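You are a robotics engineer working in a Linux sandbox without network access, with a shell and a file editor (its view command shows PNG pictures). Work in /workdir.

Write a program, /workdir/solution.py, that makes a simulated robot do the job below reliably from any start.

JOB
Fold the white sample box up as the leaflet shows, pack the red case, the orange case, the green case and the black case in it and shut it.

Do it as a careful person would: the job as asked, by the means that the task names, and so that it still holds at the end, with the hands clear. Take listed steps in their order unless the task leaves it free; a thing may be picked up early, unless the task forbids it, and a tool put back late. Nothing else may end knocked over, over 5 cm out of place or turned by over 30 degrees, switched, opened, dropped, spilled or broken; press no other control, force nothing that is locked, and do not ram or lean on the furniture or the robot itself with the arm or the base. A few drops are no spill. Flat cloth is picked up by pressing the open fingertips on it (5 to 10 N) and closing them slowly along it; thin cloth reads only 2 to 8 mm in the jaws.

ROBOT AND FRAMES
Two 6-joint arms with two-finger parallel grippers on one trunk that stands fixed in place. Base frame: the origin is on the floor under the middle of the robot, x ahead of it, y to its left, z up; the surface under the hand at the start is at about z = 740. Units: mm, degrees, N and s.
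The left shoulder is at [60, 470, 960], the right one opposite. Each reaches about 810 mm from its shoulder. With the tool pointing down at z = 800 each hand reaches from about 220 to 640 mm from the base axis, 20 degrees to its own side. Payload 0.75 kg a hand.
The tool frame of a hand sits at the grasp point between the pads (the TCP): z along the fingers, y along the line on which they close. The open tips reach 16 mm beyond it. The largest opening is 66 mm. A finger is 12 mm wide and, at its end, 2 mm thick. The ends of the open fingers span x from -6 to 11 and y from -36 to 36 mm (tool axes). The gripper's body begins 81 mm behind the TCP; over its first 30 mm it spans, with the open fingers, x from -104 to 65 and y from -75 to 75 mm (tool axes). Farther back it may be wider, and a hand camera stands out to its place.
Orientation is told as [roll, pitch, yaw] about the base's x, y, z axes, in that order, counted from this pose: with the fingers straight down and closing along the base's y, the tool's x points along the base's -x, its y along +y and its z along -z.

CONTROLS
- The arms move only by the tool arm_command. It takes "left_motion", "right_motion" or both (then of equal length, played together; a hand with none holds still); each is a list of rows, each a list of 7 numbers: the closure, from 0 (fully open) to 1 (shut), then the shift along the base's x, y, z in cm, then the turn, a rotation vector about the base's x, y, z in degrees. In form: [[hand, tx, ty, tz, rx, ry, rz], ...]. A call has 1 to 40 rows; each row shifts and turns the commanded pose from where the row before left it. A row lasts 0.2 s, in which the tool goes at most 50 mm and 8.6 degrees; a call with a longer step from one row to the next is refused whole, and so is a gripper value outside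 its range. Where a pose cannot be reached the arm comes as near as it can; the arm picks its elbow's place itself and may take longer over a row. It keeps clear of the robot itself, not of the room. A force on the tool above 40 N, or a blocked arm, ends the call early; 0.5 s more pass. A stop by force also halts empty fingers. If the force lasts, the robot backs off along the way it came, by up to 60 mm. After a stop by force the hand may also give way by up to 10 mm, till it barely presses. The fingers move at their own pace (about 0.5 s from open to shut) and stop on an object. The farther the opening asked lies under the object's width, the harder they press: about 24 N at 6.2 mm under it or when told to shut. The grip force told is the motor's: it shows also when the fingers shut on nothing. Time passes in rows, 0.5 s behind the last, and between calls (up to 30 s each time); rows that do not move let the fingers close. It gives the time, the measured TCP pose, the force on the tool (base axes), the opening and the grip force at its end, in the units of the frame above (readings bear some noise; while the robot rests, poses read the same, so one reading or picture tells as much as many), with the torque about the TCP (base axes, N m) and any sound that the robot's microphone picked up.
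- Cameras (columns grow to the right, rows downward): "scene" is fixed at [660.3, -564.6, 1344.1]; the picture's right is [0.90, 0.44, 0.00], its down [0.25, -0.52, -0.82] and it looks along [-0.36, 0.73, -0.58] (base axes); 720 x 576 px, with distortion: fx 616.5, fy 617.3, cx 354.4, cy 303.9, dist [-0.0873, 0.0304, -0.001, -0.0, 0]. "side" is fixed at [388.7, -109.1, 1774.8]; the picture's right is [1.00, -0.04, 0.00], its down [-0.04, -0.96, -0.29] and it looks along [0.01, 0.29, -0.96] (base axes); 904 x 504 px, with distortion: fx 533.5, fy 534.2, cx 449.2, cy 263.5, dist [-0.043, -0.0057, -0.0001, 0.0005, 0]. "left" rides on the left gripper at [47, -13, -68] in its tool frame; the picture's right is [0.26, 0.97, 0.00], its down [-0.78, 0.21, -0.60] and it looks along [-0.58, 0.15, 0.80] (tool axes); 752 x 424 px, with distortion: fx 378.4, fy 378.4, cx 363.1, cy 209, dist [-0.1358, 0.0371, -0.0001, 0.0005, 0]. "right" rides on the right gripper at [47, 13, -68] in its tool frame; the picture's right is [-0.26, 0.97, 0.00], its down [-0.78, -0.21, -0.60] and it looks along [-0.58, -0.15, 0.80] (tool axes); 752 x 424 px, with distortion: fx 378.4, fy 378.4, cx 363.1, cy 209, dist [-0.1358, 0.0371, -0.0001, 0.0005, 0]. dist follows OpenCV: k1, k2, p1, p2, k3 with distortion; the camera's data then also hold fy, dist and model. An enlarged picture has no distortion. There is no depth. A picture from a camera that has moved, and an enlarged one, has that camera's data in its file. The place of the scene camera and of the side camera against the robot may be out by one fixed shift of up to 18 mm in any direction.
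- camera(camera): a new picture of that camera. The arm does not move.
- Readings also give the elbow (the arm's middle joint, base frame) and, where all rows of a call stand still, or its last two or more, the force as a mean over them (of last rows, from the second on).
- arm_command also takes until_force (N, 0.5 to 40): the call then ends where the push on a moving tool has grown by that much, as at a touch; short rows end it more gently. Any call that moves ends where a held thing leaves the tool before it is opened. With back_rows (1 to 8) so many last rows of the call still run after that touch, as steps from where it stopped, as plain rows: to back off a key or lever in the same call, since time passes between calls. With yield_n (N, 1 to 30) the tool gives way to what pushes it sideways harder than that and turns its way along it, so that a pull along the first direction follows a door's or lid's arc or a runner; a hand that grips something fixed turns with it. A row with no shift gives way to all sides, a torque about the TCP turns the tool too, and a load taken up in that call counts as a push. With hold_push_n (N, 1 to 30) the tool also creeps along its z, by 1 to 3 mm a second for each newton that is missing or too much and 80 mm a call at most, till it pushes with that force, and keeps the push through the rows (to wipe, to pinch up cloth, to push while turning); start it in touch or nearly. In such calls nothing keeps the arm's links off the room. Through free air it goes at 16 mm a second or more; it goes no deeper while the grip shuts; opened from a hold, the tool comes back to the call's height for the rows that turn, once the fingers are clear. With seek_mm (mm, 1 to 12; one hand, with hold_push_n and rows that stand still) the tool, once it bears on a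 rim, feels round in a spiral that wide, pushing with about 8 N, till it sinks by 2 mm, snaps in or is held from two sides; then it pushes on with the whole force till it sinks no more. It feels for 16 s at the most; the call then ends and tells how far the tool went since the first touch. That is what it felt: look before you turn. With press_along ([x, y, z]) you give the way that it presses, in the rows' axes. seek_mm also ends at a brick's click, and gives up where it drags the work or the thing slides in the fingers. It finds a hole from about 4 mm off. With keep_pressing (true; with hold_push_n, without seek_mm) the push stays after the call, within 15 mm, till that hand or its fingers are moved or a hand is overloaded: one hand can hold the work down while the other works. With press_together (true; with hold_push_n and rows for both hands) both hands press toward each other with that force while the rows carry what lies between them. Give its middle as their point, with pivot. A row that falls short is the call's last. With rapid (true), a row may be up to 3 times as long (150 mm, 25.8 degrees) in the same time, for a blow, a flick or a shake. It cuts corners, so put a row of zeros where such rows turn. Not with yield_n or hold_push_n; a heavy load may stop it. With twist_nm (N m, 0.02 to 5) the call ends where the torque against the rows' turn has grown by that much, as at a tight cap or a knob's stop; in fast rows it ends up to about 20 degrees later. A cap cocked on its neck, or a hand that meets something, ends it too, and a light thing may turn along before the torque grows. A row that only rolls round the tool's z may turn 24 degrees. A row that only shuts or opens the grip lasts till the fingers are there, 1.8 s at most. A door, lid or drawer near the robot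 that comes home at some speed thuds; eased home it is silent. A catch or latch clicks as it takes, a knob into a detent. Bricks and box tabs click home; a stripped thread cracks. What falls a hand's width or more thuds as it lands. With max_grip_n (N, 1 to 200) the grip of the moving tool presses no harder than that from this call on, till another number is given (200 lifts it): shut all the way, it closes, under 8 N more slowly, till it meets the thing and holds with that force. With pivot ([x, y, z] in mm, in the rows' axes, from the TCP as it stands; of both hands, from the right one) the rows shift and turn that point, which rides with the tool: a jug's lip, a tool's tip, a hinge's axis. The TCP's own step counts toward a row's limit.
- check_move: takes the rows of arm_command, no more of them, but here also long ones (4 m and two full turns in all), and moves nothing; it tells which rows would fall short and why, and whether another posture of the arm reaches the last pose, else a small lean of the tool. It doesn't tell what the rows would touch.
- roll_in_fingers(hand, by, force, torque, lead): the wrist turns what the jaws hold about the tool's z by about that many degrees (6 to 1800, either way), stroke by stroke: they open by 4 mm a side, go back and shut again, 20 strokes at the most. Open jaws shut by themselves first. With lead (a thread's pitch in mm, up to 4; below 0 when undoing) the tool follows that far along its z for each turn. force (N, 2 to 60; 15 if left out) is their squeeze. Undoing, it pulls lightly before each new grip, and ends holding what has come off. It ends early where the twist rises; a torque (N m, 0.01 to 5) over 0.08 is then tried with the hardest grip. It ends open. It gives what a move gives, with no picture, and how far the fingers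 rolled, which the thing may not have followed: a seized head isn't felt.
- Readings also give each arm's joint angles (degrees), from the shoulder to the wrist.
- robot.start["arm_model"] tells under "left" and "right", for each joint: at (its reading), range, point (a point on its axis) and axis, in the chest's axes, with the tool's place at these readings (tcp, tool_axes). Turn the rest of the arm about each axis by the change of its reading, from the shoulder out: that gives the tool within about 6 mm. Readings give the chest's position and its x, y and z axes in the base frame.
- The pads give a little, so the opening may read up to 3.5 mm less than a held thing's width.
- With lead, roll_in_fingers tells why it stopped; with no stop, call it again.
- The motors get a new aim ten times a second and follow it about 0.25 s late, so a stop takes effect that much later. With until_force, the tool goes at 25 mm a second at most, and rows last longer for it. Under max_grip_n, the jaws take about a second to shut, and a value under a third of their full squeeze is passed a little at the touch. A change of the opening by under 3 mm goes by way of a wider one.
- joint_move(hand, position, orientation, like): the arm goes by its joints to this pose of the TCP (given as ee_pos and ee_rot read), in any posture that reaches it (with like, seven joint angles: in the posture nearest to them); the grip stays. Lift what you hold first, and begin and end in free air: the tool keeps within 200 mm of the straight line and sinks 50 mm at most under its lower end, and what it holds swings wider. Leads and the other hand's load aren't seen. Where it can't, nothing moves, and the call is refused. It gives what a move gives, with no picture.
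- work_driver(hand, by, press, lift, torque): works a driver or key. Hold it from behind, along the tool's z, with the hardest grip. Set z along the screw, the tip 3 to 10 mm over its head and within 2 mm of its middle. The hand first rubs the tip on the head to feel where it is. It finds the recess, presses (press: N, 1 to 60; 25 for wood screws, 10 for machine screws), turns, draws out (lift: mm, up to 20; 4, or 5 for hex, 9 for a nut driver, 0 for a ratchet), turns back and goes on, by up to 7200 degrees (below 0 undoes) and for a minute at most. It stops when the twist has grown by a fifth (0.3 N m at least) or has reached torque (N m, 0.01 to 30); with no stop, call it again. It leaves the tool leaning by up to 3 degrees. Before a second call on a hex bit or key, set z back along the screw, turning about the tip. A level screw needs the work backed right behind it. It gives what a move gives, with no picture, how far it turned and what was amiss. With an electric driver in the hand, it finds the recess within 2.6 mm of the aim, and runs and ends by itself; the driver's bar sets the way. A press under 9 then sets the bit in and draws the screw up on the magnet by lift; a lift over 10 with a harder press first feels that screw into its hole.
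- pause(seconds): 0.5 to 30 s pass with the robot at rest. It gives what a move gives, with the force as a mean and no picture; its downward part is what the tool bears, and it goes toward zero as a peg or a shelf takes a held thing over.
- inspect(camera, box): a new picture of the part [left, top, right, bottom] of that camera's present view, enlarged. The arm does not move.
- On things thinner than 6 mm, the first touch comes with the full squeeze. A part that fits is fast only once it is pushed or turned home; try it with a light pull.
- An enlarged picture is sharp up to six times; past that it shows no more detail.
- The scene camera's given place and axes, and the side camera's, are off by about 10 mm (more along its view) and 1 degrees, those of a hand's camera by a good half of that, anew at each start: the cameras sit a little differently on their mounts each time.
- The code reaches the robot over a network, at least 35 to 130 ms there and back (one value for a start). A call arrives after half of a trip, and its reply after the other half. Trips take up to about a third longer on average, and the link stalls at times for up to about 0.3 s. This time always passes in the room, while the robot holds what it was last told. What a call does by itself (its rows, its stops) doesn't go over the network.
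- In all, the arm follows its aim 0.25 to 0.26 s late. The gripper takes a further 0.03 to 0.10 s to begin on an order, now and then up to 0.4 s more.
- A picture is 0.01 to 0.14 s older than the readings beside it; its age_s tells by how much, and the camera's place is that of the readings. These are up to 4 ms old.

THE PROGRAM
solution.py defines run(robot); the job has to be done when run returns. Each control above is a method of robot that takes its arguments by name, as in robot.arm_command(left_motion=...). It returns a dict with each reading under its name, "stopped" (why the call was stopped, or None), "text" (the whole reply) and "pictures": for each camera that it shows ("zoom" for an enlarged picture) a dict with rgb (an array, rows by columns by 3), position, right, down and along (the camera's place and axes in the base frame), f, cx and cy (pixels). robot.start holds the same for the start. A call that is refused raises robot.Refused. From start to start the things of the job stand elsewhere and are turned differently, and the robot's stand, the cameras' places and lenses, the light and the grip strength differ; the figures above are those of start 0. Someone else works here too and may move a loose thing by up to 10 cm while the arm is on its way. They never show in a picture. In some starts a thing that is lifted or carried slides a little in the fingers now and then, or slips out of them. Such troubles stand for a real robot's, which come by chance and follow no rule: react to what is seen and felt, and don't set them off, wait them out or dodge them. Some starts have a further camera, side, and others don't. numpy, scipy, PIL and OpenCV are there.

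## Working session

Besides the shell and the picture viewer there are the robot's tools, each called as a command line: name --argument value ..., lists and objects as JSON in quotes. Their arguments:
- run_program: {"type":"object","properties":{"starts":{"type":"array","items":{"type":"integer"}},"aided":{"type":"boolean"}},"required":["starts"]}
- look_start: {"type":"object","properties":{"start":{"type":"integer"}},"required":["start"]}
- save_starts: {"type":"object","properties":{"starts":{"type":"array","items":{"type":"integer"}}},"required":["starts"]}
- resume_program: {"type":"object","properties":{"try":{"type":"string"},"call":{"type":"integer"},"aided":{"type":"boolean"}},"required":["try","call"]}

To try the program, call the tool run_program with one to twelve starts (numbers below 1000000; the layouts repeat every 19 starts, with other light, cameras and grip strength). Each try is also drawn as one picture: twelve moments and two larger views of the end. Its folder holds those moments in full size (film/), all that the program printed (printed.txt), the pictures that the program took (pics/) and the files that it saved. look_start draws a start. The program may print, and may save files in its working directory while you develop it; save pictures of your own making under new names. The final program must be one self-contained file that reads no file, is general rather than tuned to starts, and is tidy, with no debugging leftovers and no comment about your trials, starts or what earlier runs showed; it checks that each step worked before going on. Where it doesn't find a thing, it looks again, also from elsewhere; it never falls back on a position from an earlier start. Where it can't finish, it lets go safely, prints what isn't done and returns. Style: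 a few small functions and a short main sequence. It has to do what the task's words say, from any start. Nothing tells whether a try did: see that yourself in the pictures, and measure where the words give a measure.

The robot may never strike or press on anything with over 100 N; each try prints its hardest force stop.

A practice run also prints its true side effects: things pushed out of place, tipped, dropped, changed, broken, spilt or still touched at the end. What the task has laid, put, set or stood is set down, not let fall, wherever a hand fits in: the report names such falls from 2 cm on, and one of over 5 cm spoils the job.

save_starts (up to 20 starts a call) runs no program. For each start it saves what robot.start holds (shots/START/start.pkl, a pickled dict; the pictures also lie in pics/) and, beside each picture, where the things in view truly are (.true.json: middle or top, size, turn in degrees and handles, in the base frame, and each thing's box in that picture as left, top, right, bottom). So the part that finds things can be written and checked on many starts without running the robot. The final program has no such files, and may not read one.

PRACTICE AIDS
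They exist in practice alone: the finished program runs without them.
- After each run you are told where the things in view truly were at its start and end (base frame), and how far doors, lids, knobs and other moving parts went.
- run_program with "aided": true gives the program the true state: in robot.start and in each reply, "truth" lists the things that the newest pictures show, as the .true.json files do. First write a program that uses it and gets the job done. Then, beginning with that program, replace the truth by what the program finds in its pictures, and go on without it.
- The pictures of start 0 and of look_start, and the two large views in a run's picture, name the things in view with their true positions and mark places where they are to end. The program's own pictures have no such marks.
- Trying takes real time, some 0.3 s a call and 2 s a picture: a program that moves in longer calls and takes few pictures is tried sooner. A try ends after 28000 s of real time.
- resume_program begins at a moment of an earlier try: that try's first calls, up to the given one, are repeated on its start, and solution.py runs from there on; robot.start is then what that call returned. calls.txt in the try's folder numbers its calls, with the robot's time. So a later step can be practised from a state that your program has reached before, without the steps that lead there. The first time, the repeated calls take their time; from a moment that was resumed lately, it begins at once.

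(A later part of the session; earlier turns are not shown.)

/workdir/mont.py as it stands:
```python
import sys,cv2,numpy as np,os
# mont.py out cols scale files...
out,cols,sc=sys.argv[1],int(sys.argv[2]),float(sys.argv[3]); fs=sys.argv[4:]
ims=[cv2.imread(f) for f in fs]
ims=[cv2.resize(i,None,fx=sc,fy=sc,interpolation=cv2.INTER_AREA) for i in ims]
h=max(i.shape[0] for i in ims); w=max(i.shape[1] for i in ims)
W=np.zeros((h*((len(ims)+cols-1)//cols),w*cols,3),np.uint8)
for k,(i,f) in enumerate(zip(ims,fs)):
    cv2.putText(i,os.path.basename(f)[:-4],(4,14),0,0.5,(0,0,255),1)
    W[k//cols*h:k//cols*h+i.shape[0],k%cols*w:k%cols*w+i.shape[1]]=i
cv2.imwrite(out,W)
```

```bash
cd /workdir && cat src/e_fold.py src/dev.py exp.py build.sh last.sh dm.sh
```

```text
# ---------------------------------------------------------------- folding
# A path is a list of stages; a stage is a speed and a list of (fingertip pose, opening, downward push).
INNER, MIDDLE, OUTER = -1, 0, 1


def hinge(frames, name):
    """Frame on a panel's crease: x along it, y toward the panel when flat, z up from its parent."""
    point, axis = crease(name)
    return frames[NAMES.index(PANELS[name][0])] @ frame(np.array([axis, np.cross(Z, axis), Z]).T, point)


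def jaws(place, side, finger, y, z, roll, width, push=0., order=None, shove=0.):
    """Waypoint with one fingertip at (y, z) of a hinge frame; a positive roll raises the outer finger."""
    rotation = turn(X * roll) @ hand_pose(Z, -Z, Y * side)[:3, :3]
    middle = np.array([0, y, z]) - finger * width / 2 * np.array([0, cos(roll), sin(roll)])
    return place @ frame(rotation, middle), width if order is None else order, -push * Z - shove * place[:3, 1]


def perform(arm, path):
    for speed, points in path:
        poses, widths, pushes = zip(*points)
        if speed:
            arm.follow(poses, widths, speed, pushes, free=speed >= 100)
        else:
            arm.swing(poses[0], widths[0])


def stroke_steps(length, rest, inside, goal):
    """Angle of the flap, roll of the hand and opening while the inner finger stays this far inside the crease."""
    height, steps = max(length * sin(rest) - HALF * cos(rest) - HALF, 0), []
    for roll in np.linspace(0, 45, 10):
        lead = np.degrees(np.arcsin(min((height + inside * sin(roll)) / length, sin(72))))
        recess = .1 * (length * sin(lead) - inside * sin(roll))
        steps.append((roll + lead, roll, length * cos(lead) + inside * cos(roll) + HALF * sin(lead) - recess))
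    if steps[-1][0] > 107 and inside > .65 * length:
        for angle in np.arange(129, 175, 5):
            roll = min(45, 45 + (140 - angle) * .7)
            steps.append((angle, roll, (HALF + inside * sin(angle) + HALF * cos(angle)) / sin(angle - roll)))
    return [step for step in steps if step[0] <= goal]


def springback(peak):
    """Angle that a crease keeps after being bent this far."""
    return max(.56 * (peak - 12), peak - 65)


def stroke(arm, place, side, length, rest, goal):
    """One finger holds the card down inside a crease while the other takes the flap by its edge and folds it over.
    Gives the angle that the flap should have reached."""
    inside = min(OPEN - 5 - length * cos(rest) - HALF * sin(rest), length - 3)
    first, width = np.interp(rest, [2, 6, 15], [-2.8, -2, -.5]), stroke_steps(length, rest, inside, goal)[0][2]

    def at(roll, width, order=None, z=HALF, push=18., shove=0.):
        return jaws(place, side, INNER, -inside, z, roll, width, push, order, shove)

    perform(arm, [(0, [at(first, OPEN, z=60, push=0)]), (100, [at(first, OPEN, z=9, push=0)]),
                  (40, [at(first, OPEN, z=1, push=0), at(first, OPEN, z=1, push=13)])])
    if rest < 35:
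        for extra in (5, 8.5, 12):
            perform(arm, [(40, [at(first, width + 4 - extra / 2, width - extra, push=13 + extra / 4)])])
            if arm.squeeze > (6 if rest < 8 else 4):
                break
        held = apply(np.linalg.inv(place), arm.tip[:3, 3])[1] - arm.width / 2
        inside -= width - arm.width + .5
        place = place @ frame(origin=Y * (held + inside))
    steps = stroke_steps(length, rest, inside, goal)
    if rest < 35:
        chunks = np.split(np.array(steps[:6]), 6) if rest < 8 else np.split(np.array(steps[:10]), [3, 5, 7])
        for k, chunk in enumerate(chunks):
            roll = chunk[-1][1]
            order = arm.grip - 3.3 * (arm.squeeze + 12 * sin(roll) - 3 * (arm.width - chunk[-1][2]) < 9)
            perform(arm, [(20 if rest < 8 else 40, [at(r, w, order, shove=3) for _, r, w in chunk])])
            log('    r%.0f'%roll,arm.width,arm.squeeze,'plan %.1f'%chunk[-1][2],np.linalg.norm(arm.force).round())
            if arm.squeeze < 1 and roll < 20:
                break
        steps = [step for step in steps if step[1] <= roll]
    else:
        preload = np.interp([angle - roll for angle, roll, _ in steps], [30, 60], [5, 2])
        perform(arm, [(55, [at(r, w, min(w - load, arm.grip)) for (_, r, w), load in zip(steps, preload)])])
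    peak = steps[-1][0]
    log('  peak',arm.width,arm.squeeze,'planned %.0f d=%.0f'%(peak,inside),np.linalg.norm(arm.force).round())
    back = [step for step in steps[::-1] if step[0] > max(springback(peak), rest) - 4]
    _, roll, width = back[-1]
    perform(arm, [(90, [at(*steps[-1][1:], arm.grip, push=9)] + [at(r, w, push=9) for _, r, w in back] +
                   [at(roll, width, z=4, push=0), at(roll, min(width + 12, OPEN), z=5, push=0)]),
                  (100, [at(min(roll, 25), OPEN, z=60, push=0)])])
    return peak


def ear_path(box, name, rest, goal=132.):
    """One finger stands on the bottom inside a corner while the other sweeps the ear round toward it."""
    corner = np.sign(PANELS[name][1])
    stand = np.array([22., 32.])

    def at(angle, z=HALF, push=14.):
        reach, off = np.interp(angle, [-8, 130], [15, 37]), np.interp(angle, [-8, 130], [21, 2])
        sweep = reach * np.array([sin(angle), -cos(angle)]) - off * np.array([cos(angle), sin(angle)])
        a, b = ((np.array([86.5, 65.7]) - p) * corner for p in (stand, sweep))
        place = box @ frame(turn(Z * (heading(b - a) - 90)), np.r_[a, 0])
        return jaws(place, corner.prod(), INNER, 0, z, 5, min(np.linalg.norm(b - a), OPEN), push)

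    start, back = min(rest - 3, 50), np.linspace(goal, 45, 10)
    return [(0, [at(start, 70, 0)]), (100, [at(start, 9, 0)]), (40, [at(start, 1, 0), at(start)]),
            (70, [at(angle) for angle in np.linspace(start, goal, 16)]),
            (90, [at(angle) for angle in back] + [at(45, 4, 0)]), (100, [at(45, 70, 0)])]
# ---- development harness
import pickle, sys, time, os, traceback
np.set_printoptions(precision=1, suppress=True, linewidth=220)
TRUE={'right side':'side+','left side':'side-','right front ear':'front ear+','left front ear':'front ear-','right back ear':'back ear+','left back ear':'back ear-','front wall':'front','wall top':'rim','inner wall':'inner','back wall':'back','lid':'lid','right lid wing':'wing+','left lid wing':'wing-','lid flap':'flap'}
SHORT=dict(zip(NAMES,'B s+ s- fe+ fe- be+ be- F rim in bk lid w+ w- flap'.split()))
class Rob:
    def __init__(s,r): s.r=r; s.n=0; s.start=r.start; s.Refused=r.Refused; s.last=r.start; s.truth=r.start.get('truth'); s.clock=0; s.trace=[]
    def __getattr__(s,k):
        def f(**kw):
            s.n+=1; r=getattr(s.r,k)(**kw); s.last=r; s.clock=r.get('clock',s.clock)
            if r.get('pictures'): s.truth=r.get('truth')
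            if k=='arm_command':
                extra=[' '.join(l for l in r['text'].split('chest axes')[-1].split('\n')[1:] if not l.startswith('stops so far'))]
                if extra and extra[0].strip(): log('   !!',extra[0].strip()[:300])
            return r
        return f
RB=None; LOG=None
def log(*a):
    if LOG: print('[%d %.0fs]'%(RB.n,RB.clock),*a,file=LOG,flush=True)
    else: print(*a)
def truth_angles():
    return {TRUE[t['name'][17:]]:t['now'] for t in RB.truth or [] if t['name'][17:] in TRUE}
def truth_box():
    for t in RB.truth or []:
        if t['name']=='white sample box': return t
def tstr():
    b=truth_box(); a=truth_angles()
    return ('T(%d %d %d y%d t%d) '%(*b['centre'],b['yaw'],b['tilt']) if b else '')+' '.join('%s=%.0f'%(SHORT[k],a[k]) for k in NAMES if k in a and abs(a[k])>.7)
def overlay(w,name,view,state):
    im=view.picture['rgb'][...,::-1].copy(); C=w.camera(name,view.picture,state)
    P=[(project(view.picture,C,box_edges(w.frames(state),C)[1]),(0,0,255))]
    if name in w.arms: P.append((project(view.picture,w.arms[name].true_mount(state[w.ERRORS[name]]),finger_edges(w.arms[name].width)[0]),(0,255,0)))
    for U,c in P:
        for u in U:
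            if abs(u).max()<3000: cv2.circle(im,(int(u[0]*8),int(u[1]*8)),8,c,-1,cv2.LINE_AA,3)
    return im
def DEBUG(w,name,view,state,share,n,fingers):
    if RB is None: return
    if fingers: log('fingers',name,'%.2f/%d'%(share,n),state[w.ERRORS[name]][11:]); return
    log('look',name,'%.2f/%d'%(share,n),state[[0,1,5]],' '.join('%s=%.0f'%(SHORT[k],a) for k,a in zip(NAMES[1:],state[6:20]) if abs(a)>.7),'|',tstr())
    os.makedirs('dbg',exist_ok=True); cv2.imwrite('dbg/%03d_%s.jpg'%(RB.n,name),overlay(w,name,view,state))
def dump(w):
    return dict(n=RB.n,state=w.state.copy(),cov=w.cov.copy(),arms={k:{a:b for a,b in v.__dict__.items() if a not in('robot','errors')} for k,v in w.arms.items()},extra={a:b for a,b in w.__dict__.items() if a not in ('robot','state','cov','arms')})
def ckpt(w,name):
    RB.pause(seconds=.5)
    pickle.dump(dump(w),open('ck_%s.pkl'%name,'wb')); log('CKPT',name)
def load(robot,d):
    w=World.__new__(World); w.robot=robot; w.state=d['state'].copy(); w.cov=d['cov'].copy(); w.arms={}; w.__dict__.update(d['extra'])
    for k,v in d['arms'].items():
        a=Arm.__new__(Arm); a.push=np.zeros(3); a.__dict__.update(v); a.robot=robot; a.errors=w.state[w.ERRORS[k]]; w.arms[k]=a
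        old=a.reading
        if k+'_ee_pos' in robot.start:
            a.read(robot.start)
            if np.linalg.norm(gap(old,a.reading)[:3])>3: log('RESYNC',k,gap(old,a.reading)); a.resync()
    return w
def begin(robot,path=None):
    global RB,LOG,W
    RB=Rob(robot); LOG=open('log.txt','w')
    if path is None: W=World(RB); return W
    d=pickle.load(open('/workdir/runs/'+path,'rb')); RB.n=d['n']; W=load(RB,d); return W
def where(w,a,tag=''):
    B=np.linalg.inv(w.box()); log(tag,a.side,'tip',apply(B,a.tip[:3,3]),'dir',(B@a.tip)[:3,2]*100,'goalerr',B[:3,:3]@gap(a.true_tool(a.goal)@TIP,a.tip)[:3],'f',a.force,'w',a.width,a.squeeze)
def snap(w,cam='scene',centre=(0,20,20),r=170,tag=''):
    pic=SNAP[cam]; C=camera_pose(pic); p=apply(w.box(),centre); u=project(pic,C,p); s=r*pic['f']/np.linalg.norm(p-C[:3,3]); H,W=pic['rgb'].shape[:2]
    b=[int(max(u[0]-s,0)),int(max(u[1]-s*.75,0)),int(min(u[0]+s,W)),int(min(u[1]+s*.75,H))]
    z=RB.inspect(camera=cam,box=b)['pictures']['zoom']; os.makedirs('dbg',exist_ok=True); cv2.imwrite('dbg/%03d_z%s.jpg'%(RB.n,tag),z['rgb'][...,::-1]); log('snap',tag,tstr())
def use_start(n):
    global SNAP
    SNAP=pickle.load(open('/workdir/shots/%d/start.pkl'%n,'rb'))['pictures']
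def run(robot):
    try: main(robot)
    except Exception: log(traceback.format_exc()[-1200:])
def pair(w,a,b,along):
    """Pose and width with the -y finger's lowest corner at a and the +y finger's at b (box frame)."""
    a,b=np.array(a,float),np.array(b,float); T=hand_pose((a+b)/2,along,b-a)
    T[:3,3]+=T[:3,0]*5*np.sign(T[2,0])*min(1,abs(T[2,0])*8)
    return w.box()@T,np.linalg.norm(b-a)
def tru(w,a,tag=''):
    r=RB.camera(camera=a.side); os.makedirs('dbg',exist_ok=True); cv2.imwrite('dbg/%03d_%s.jpg'%(RB.n,tag),overlay(w,a.side,View(r['pictures'][a.side]),w.state)); log('pic',tag,tstr())
def low(w,p,along,across,width,which=-1):
    """Pose (base frame) with the lowest corner of finger `which` (-1/+1 along across, 0 middle) at p (box frame)."""
    T=hand_pose(p,along,np.array(across,float)); T[:3,3]-=T[:3,1]*which*width/2
    T[:3,3]+=T[:3,0]*5*np.sign(T[2,0])*min(1,abs(T[2,0])*8)
    return w.box()@T
def press(w,a,p,along,across,depth=10):
    a.swing(low(w,np.add(p,[0,0,50]),along,across,0),0); a.follow([low(w,np.add(p,[0,0,8]),along,across,0)]); T=low(w,p,along,across,0); a.follow([T,T],speed=25,push=[Z*0,-Z*depth]); where(w,a,'press')
def ang(tag='',cam='side'):
    r=RB.camera(camera=cam); log('ang',tag,tstr())
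def viewpose(arm,target,dist,along,across):
    T=hand_pose(np.zeros(3),along,np.array(across,float)); C=T@np.linalg.inv(TIP)@arm.true_mount()
    return shifted(T,target-C[:3,3]-dist*unit(C[:3,2]-.25*C[:3,1]))
def calib(w,a):
    c=apply(w.box(),[0,-10,0]); Rz=turn(Z*heading(c-a.shoulder))
    for k,(dist,al,yaw) in enumerate([(270,(0,0,-1),0),(220,(.1,.5,-1),50),(220,(.1,-.5,-1),-50),(200,(-.2,0,-1),0),(200,(.6,0,-1),90)]):
        T=viewpose(a,c,dist,Rz@al,Rz@turn(Z*yaw)@Y); log(T[:3,3],a.joints_for(T))
        if a.slack(T)<0: continue
        a.swing(T,66); where(w,a); w.look(a.side,fingers=k==0)
    log(a.errors); log(a.servo*10)
def zoom(a,box,tag):
    z=RB.inspect(camera=a.side,box=box)['pictures']['zoom']; os.makedirs('dbg',exist_ok=True); cv2.imwrite('dbg/%03d_z%s.jpg'%(RB.n,tag),z['rgb'][...,::-1]); log('snap',tag,tstr())
def best_side(a,f):
    return max((1,-1),key=lambda s:min(a.slack(T) for T in f(s))-.1*abs(a.joints_for(f(s)[0])[5]))
def cur_side(a,H):
    return 1 if a.tip[:3,1]@H[:3,1]>0 else -1
def show(w,a,path,pics=True):
    for k,stage in enumerate(path):
        perform(a,[stage]); where(w,a,'st%d'%k)
        if pics is True or (pics and k in pics): tru(w,a,'st%d'%k)
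def fold(w,a,name,L,want,goal=150,n=8,x=0):
    for k in range(n):
        rest=w.angle(name)
        if rest>want: break
        H=hinge(w.frames(),name)@frame(origin=X*x); s=best_side(a,lambda s:[jaws(H,s,0,0,10,r,30)[0] for r in (0,45)]) if k==0 else cur_side(a,H)
        try: reach=stroke(a,H,s,L,rest,goal)
        except Failed as e: reach=goal; a.follow([shifted(a.tip,Z*50)],OPEN,free=False)
        w.loosen(4,1); g=max(springback(reach),rest); w.look('left',guesses=[{name:x} for x in np.linspace(g+3,rest,int((g+3-rest)/12)+2)])
def retruth(w,cam='side'):
    RB.camera(camera=cam); b=truth_box(); w.place(*b['centre'][:2],b['yaw'],3,1.5)
    for k,v in truth_angles().items(): w.expect(k,v,1.5)
def overview(w,a,centre=(0,0,0),dist=260):
    c=apply(w.box(),centre); Rz=turn(Z*heading(c-a.shoulder)); a.swing(viewpose(a,c,dist,Rz@(0,0,-1),Rz@Y),66)
def main(robot):
    w=begin(robot,'013_start18/ck_cal.pkl'); use_start(18); a=w.arms['left']
    fold(w,a,'side+',42.8,77); fold(w,a,'side-',42.8,77)
    ckpt(w,'a'); overview(w,a); w.look('left')
    for name in ('front ear+',):
        P=ear_path(w.box(),name,w.angle(name)); show(w,a,P,pics=(2,3,4))
        w.loosen(4,1); w.look('left',guesses=[{name:x} for x in (0,30,50,70)])
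cat src/[a-k]_*.py src/dev.py ${1:-exp.py} > solution.py; python3 -c "import ast;ast.parse(open('solution.py').read())"
d=$(ls -dt runs/*/ | head -1); echo $d $(date +%T); cat $d/log.txt | cut -c1-${1:-220}
# dm.sh cols scale [glob...]: montage of the newest run's debug pictures
d=$(ls -dt runs/*/ | head -1); c=$1; s=$2; shift; shift; f=""; for g in "${@:-*}"; do f="$f $(ls $d/dbg/$g.jpg)"; done; python3 mont.py v/m.png $c $s $f
```

resume_program --try "013_start18" --call 8 --aided true

```text
start 18: the program ran to its end; ended at 276 s after 159 calls; force stops 2, the hardest at 41 N; side effects: none; picture: runs/049_start18/film.png
truly, at the start (base frame, mm): white sample box middle [404.0, 214.0, 741.0], turned 31.0 degrees; case middle [617.0, 96.0, 748.0], turned -80.0 degrees; white sample box inside top [403.0, 216.0, 743.0], turned 31.0 degrees; case middle [542.0, -77.0, 748.0], turned 33.0 degrees; case middle [657.0, -128.0, 748.0], turned 2.0 degrees; case middle [413.0, -58.0, 748.0], turned -4.0 degrees; white sample box left side middle [311.0, 158.0, 741.0], turned to 0.0 degrees (shut 90.0, open 0.0); white sample box front wall middle [451.0, 137.0, 741.0], turned to -0.0 degrees (shut 90.0, open 0.0); white sample box left front ear middle [360.0, 79.0, 741.0], turned to -0.0 degrees (shut 90.0, open 0.0); white sample box wall top middle [464.0, 116.0, 741.0], turned to -0.0 degrees (shut 90.0, open 0.0); white sample box back wall middle [356.0, 292.0, 741.0], turned to -0.0 degrees (shut 90.0, open 0.0); white sample box left back ear middle [265.0, 235.0, 741.0], turned to 0.0 degrees (shut 90.0, open 0.0); white sample box inner wall middle [477.0, 95.0, 741.0], turned to 0.0 degrees (shut 90.0, open 0.0); white sample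 box right side middle [496.0, 271.0, 741.0], turned to 0.0 degrees (shut 90.0, open 0.0); white sample box right front ear middle [544.0, 191.0, 741.0], turned to -0.0 degrees (shut 90.0, open 0.0); white sample box right back ear middle [449.0, 347.0, 741.0], turned to 0.0 degrees (shut 90.0, open 0.0)
truly, at the end (base frame, mm): white sample box middle [387.0, 246.0, 741.0], turned 21.0 degrees; case middle [617.0, 96.0, 748.0], turned -80.0 degrees; white sample box inside top [387.0, 248.0, 743.0], turned 21.0 degrees; case middle [542.0, -77.0, 748.0], turned 33.0 degrees; case middle [657.0, -128.0, 748.0], turned 2.0 degrees; case middle [413.0, -58.0, 748.0], turned -4.0 degrees; white sample box right front ear middle [477.0, 200.0, 768.0], turned to 67.9 degrees (shut 90.0, open 0.0); white sample box right side middle [472.0, 280.0, 763.0], turned to 77.0 degrees (shut 90.0, open 0.0); white sample box front wall middle [421.0, 162.0, 742.0], turned to 0.0 degrees (shut 90.0, open 0.0); white sample box wall top middle [430.0, 138.0, 742.0], turned to 0.5 degrees (shut 90.0, open 0.0); white sample box inner wall middle [439.0, 116.0, 742.0], turned to 0.4 degrees (shut 90.0, open 0.0); white sample box right back ear middle [442.0, 364.0, 762.0], turned to -6.2 degrees (shut 90.0, open 0.0); white sample box back wall middle [354.0, 331.0, 741.0], turned to 0.0 degrees (shut 90.0, open 0.0); white sample box left front ear middle [324.0, 121.0, 752.0], turned to 0.2 degrees (shut 90.0, open 0.0); white sample box left side middle [289.0, 208.0, 752.0], turned to 29.8 degrees (shut 90.0, open 0.0); box leaflet middle [628.0, 419.0, 873.0], turned -51.0 degrees
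truly, parts that move: white sample box left side turns from 90 (shut) to 0 (open) degrees: 0 at the start, 0 to 55.6 on the way, 29.8 at the end; white sample box front wall turns from 90 (shut) to 0 (open) degrees: -0 at the start, -0 to 1 on the way, 0 at the end; white sample box left front ear turns from 90 (shut) to 0 (open) degrees: -0 at the start, -0 to 0.3 on the way, 0.2 at the end; white sample box wall top turns from 90 (shut) to 0 (open) degrees: -0 at the start, -0.1 to 0.6 on the way, 0.5 at the end; white sample box back wall turns from 90 (shut) to 0 (open) degrees: -0 at the start, -0 to 0.6 on the way, 0 at the end; white sample box left back ear turns from 90 (shut) to 0 (open) degrees: 0 at the start, 0 to 0.4 on the way, 0.4 at the end; white sample box inner wall turns from 90 (shut) to 0 (open) degrees: 0 at the start, -0.1 to 0.4 on the way, 0.4 at the end; white sample box right side turns from 90 (shut) to 0 (open) degrees: 0 at the start, 0 to 143.4 on the way, 77 at the end
```

```bash
cd /workdir && sh last.sh | grep -v '    r[0-9-]' | tail -60
```

```text
runs/049_start18/ 20:04:25
[17 26s]   peak 50.8 0.0 planned 19 d=12 22.0
[20 30s] look left 0.88/145 [405.5 216.9  31.8] s+=5 | T(406 216 741 y32 t0) s+=4
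[30 45s]   peak 52.7 0.0 planned 35 d=16 21.0
[33 49s] look left 0.89/126 [402.4 218.3  32.2] s+=16 | T(403 217 742 y32 t0) s+=16
[41 63s]   peak 46.2 0.1 planned 73 d=16 20.0
[44 68s] look left 0.90/119 [398.5 219.   32.3] s+=25 | T(399 217 742 y32 t0) s+=25
[51 79s]    !! stopped in row 4 (left hand): the force on the tool passed its limit at 40 N (the readings are from after the stop); the commanded pose is now the measured one
[53 80s] look left 0.92/144 [394.  217.6  32.3] s+=28 | T(395 215 741 y32 t0) s+=27
[61 97s]   peak 39.5 0.0 planned 92 d=20 22.0
[64 102s] look left 0.87/114 [384.7 216.6  32.4] s+=47 | T(385 214 742 y32 t0) s+=46
[68 113s]   peak 16.2 7.1 planned 149 d=31 21.0
[71 119s] look left 0.79/118 [378.  212.9  32.8] s+=74 | T(378 211 742 y33 t0) s+=74
[75 131s]   peak 21.6 4.8 planned 149 d=40 22.0
[76 132s]    !! stopped in row 2 (left hand): the held thing left the tool; the commanded pose is now the measured one
[79 140s] look left 0.51/148 [371.8 213.8  32.8] s+=83 | T(370 211 741 y33 t0) s+=80 fe+=-6 be+=-6
[89 156s]   peak 55.0 8.3 planned 34 d=15 30.0
[92 160s] look left 0.83/196 [370.6 210.4  32.5] s+=83 s-=13 | T(371 209 741 y32 t0) s+=80 s-=13
[100 174s]    !! stopped in row 9 (left hand): the held thing left the tool; the commanded pose is now the measured one
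[101 175s]   peak 45.5 0.0 planned 70 d=16 29.0
[104 180s] look left 0.86/185 [373.  210.6  32.2] s+=83 s-=23 | T(374 209 741 y32 t0) s+=79 s-=22
[112 193s]    !! stopped in row 1 (left hand): the force on the tool passed its limit at 41 N (the readings are from after the stop); the commanded pose is now the measured one
[114 194s] look left 0.90/155 [379.6 216.   31.8] s+=83 s-=31 | T(381 214 741 y32 t0) s+=79 s-=30 F=1
[119 205s]   peak 51.5 0.0 planned 42 d=20 20.0
[122 208s] look left 0.88/198 [381.5 218.3  31.9] s+=83 s-=30 | T(383 216 742 y32 t0) s+=79 s-=30
[127 215s]   peak 52.2 0.1 planned 41 d=20 18.0
[130 219s] look left 0.88/198 [382.  221.3  31.8] s+=83 s-=30 | T(383 219 742 y32 t0) s+=79 s-=30
[135 226s]   peak 51.7 0.0 planned 41 d=20 19.0
[138 230s] look left 0.87/199 [383.4 223.9  31.9] s+=83 s-=30 | T(385 222 741 y32 t0) s+=79 s-=30
[143 237s]   peak 51.8 0.0 planned 41 d=19 16.0
[146 240s] look left 0.82/200 [386.5 225.9  32.1] s+=82 s-=31 | T(389 223 742 y32 t0) s+=79 s-=30
[151 248s]   peak 52.1 0.1 planned 42 d=20 20.0
[154 251s] look left 0.80/206 [389.1 228.7  32.4] s+=82 s-=31 | T(391 227 742 y32 t0) s+=79 s-=30
[155 253s] CKPT a
[157 255s] look left 0.67/321 [388.9 228.9  32.3] s+=81 s-=30 | T(391 227 742 y32 t0) s+=79 s-=30 be+=-6
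[158 260s] st0 left tip [ 90.5 -56.3  82.7] dir [  4.4  -8.1 -99.6] goalerr [4.5 0.7 9.9] f [-13.7   6.8   1.9] w 65.8 0.0
[159 261s] st1 left tip [ 87.5 -59.5  16.3] dir [  4.   -7.5 -99.6] goalerr [ 1.5 -2.6  4.5] f [ 3.6 -1.9  4. ] w 65.8 0.0
[160 262s] st2 left tip [ 86.7 -56.7   2.7] dir [  4.1  -7.  -99.7] goalerr [ 0.7  0.2 -1.6] f [ 0.8 -0.6 14.3] w 65.3 0.2
[161 262s] pic st2 T(391 227 741 y32 t0) s+=79 s-=30 fe+=-6 be+=-6
[162 270s] st3 left tip [ 59.9 -40.5   0.4] dir [ -6.2  -6.5 -99.6] goalerr [-1.2 -2.5 -1.6] f [13.7 -9.  14.2] w 10.6 0.1
[163 270s] pic st3 T(390 241 741 y21 t0) s+=79 s-=30 fe+=131 be+=-6
[164 274s] st4 left tip [ 70.8 -57.4   3.9] dir [ -0.9  -6.3 -99.8] goalerr [-1.3  5.3 -2.8] f [-3.6  1.9 -5.5] w 57.4 0.1
[165 274s] pic st4 T(387 246 741 y21 t0) s+=77 s-=30 fe+=68 be+=-6
[166 276s] st5 left tip [ 73.1 -60.7  73.9] dir [  0.2  -7.9 -99.7] goalerr [1.1 2.  1.2] f [-1.7  1.2 -7.9] w 57.4 0.0
[167 276s] look left 0.16/80 [385.5 234.8  32.7] s+=81 s-=31 fe+=53 | T(387 246 741 y21 t0) s+=77 s-=30 fe+=68 be+=-6
```

```bash
cd /workdir && sed -n 1,200p runs/049_start18/log.txt | grep -v look | cut -c1-100 | head -75; sed -n 44,54p runs/049_start18/calls.txt | cut -c1-200
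```

```text
[14 22s]     r0 55.7 11.2 plan 55.3 23.0
[15 23s]     r5 55.7 10.4 plan 55.3 23.0
[16 25s]     r10 55.1 9.1 plan 55.1 23.0
[17 26s]     r15 50.8 0.0 plan 54.9 22.0
[17 26s]   peak 50.8 0.0 planned 19 d=12 22.0
[25 37s]     r0 55.6 8.5 plan 58.7 23.0
[26 39s]     r5 55.6 7.6 plan 58.6 23.0
[27 40s]     r10 54.9 5.6 plan 58.4 23.0
[28 42s]     r15 54.4 4.7 plan 58.0 22.0
[29 43s]     r20 53.4 1.7 plan 57.5 22.0
[30 45s]     r25 52.7 0.0 plan 56.8 21.0
[30 45s]   peak 52.7 0.0 planned 35 d=16 21.0
[38 57s]     r10 53.3 3.4 plan 56.8 23.0
[39 59s]     r20 51.4 0.1 plan 55.3 22.0
[40 61s]     r30 51.3 0.0 plan 53.2 19.0
[41 63s]     r45 46.2 0.1 plan 49.2 20.0
[41 63s]   peak 46.2 0.1 planned 73 d=16 20.0
[49 76s]     r10 52.9 1.4 plan 56.3 25.0
[50 78s]     r20 49.6 3.1 plan 53.9 23.0
[51 79s]    !! stopped in row 4 (left hand): the force on the tool passed its limit at 40 N (the rea
[58 91s]     r10 52.6 1.1 plan 56.0 26.0
[59 93s]     r20 48.7 0.1 plan 53.2 25.0
[60 95s]     r30 44.5 0.1 plan 49.4 20.0
[61 97s]     r45 39.5 0.0 plan 42.5 22.0
[61 97s]   peak 39.5 0.0 planned 92 d=20 22.0
[68 113s]   peak 16.2 7.1 planned 149 d=31 21.0
[75 131s]   peak 21.6 4.8 planned 149 d=40 22.0
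[76 132s]    !! stopped in row 2 (left hand): the held thing left the tool; the commanded pose is no
[84 148s]     r0 58.5 17.6 plan 58.2 28.0
[85 150s]     r5 57.8 16.7 plan 58.2 26.0
[86 151s]     r10 57.7 14.5 plan 58.0 25.0
[87 153s]     r15 57.0 13.1 plan 57.6 27.0
[88 154s]     r20 56.1 10.2 plan 57.1 29.0
[89 156s]     r25 55.0 8.3 plan 56.5 30.0
[89 156s]   peak 55.0 8.3 planned 34 d=15 30.0
[97 168s]     r10 55.3 8.1 plan 56.9 20.0
[98 170s]     r20 53.7 3.2 plan 55.6 23.0
[99 171s]     r30 51.4 0.0 plan 53.7 29.0
[100 174s]    !! stopped in row 9 (left hand): the held thing left the tool; the commanded pose is n
[101 175s]     r45 45.5 0.0 plan 49.9 29.0
[101 175s]   peak 45.5 0.0 planned 70 d=16 29.0
[109 188s]     r10 53.6 4.2 plan 56.2 19.0
[110 190s]     r20 54.1 7.1 plan 54.1 23.0
[111 192s]     r30 49.6 1.7 plan 51.3 26.0
[112 193s]    !! stopped in row 1 (left hand): the force on the tool passed its limit at 41 N (the r
[119 205s]     r10 51.5 0.0 plan 54.5 20.0
[119 205s]   peak 51.5 0.0 planned 42 d=20 20.0
[127 215s]     r10 52.2 0.1 plan 55.1 18.0
[127 215s]   peak 52.2 0.1 planned 41 d=20 18.0
[135 226s]     r10 51.7 0.0 plan 55.6 19.0
[135 226s]   peak 51.7 0.0 planned 41 d=20 19.0
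[143 237s]     r10 51.8 0.0 plan 54.5 16.0
[143 237s]   peak 51.8 0.0 planned 41 d=19 16.0
[151 248s]     r10 52.1 0.1 plan 54.9 20.0
[151 248s]   peak 52.1 0.1 planned 42 d=20 20.0
[155 253s] CKPT a
[158 260s] st0 left tip [ 90.5 -56.3  82.7] dir [  4.4  -8.1 -99.6] goalerr [4.5 0.7 9.9] f [-13.7  
[159 261s] st1 left tip [ 87.5 -59.5  16.3] dir [  4.   -7.5 -99.6] goalerr [ 1.5 -2.6  4.5] f [ 3.6
[160 262s] st2 left tip [ 86.7 -56.7   2.7] dir [  4.1  -7.  -99.7] goalerr [ 0.7  0.2 -1.6] f [ 0.8
[161 262s] pic st2 T(391 227 741 y32 t0) s+=79 s-=30 fe+=-6 be+=-6
[162 270s] st3 left tip [ 59.9 -40.5   0.4] dir [ -6.2  -6.5 -99.6] goalerr [-1.2 -2.5 -1.6] f [13.7
[163 270s] pic st3 T(390 241 741 y21 t0) s+=79 s-=30 fe+=131 be+=-6
[164 274s] st4 left tip [ 70.8 -57.4   3.9] dir [ -0.9  -6.3 -99.8] goalerr [-1.3  5.3 -2.8] f [-3.6
[165 274s] pic st4 T(387 246 741 y21 t0) s+=77 s-=30 fe+=68 be+=-6
[166 276s] st5 left tip [ 73.1 -60.7  73.9] dir [  0.2  -7.9 -99.7] goalerr [1.1 2.  1.2] f [-1.7  1
44 68.2 s camera
45 70.6 s arm_command
46 71.8 s arm_command
47 73.1 s arm_command
48 74.4 s arm_command
49 76.3 s arm_command
50 78.1 s arm_command
51 79.3 s arm_command
52 80.5 s arm_command
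53 80.6 s camera
54 85.8 s arm_command
```

```bash
cd /workdir && bash dm.sh 2 0.8 '*st2' '*st3' '*st4' '157_left' && echo ok
```

```text
ok
```

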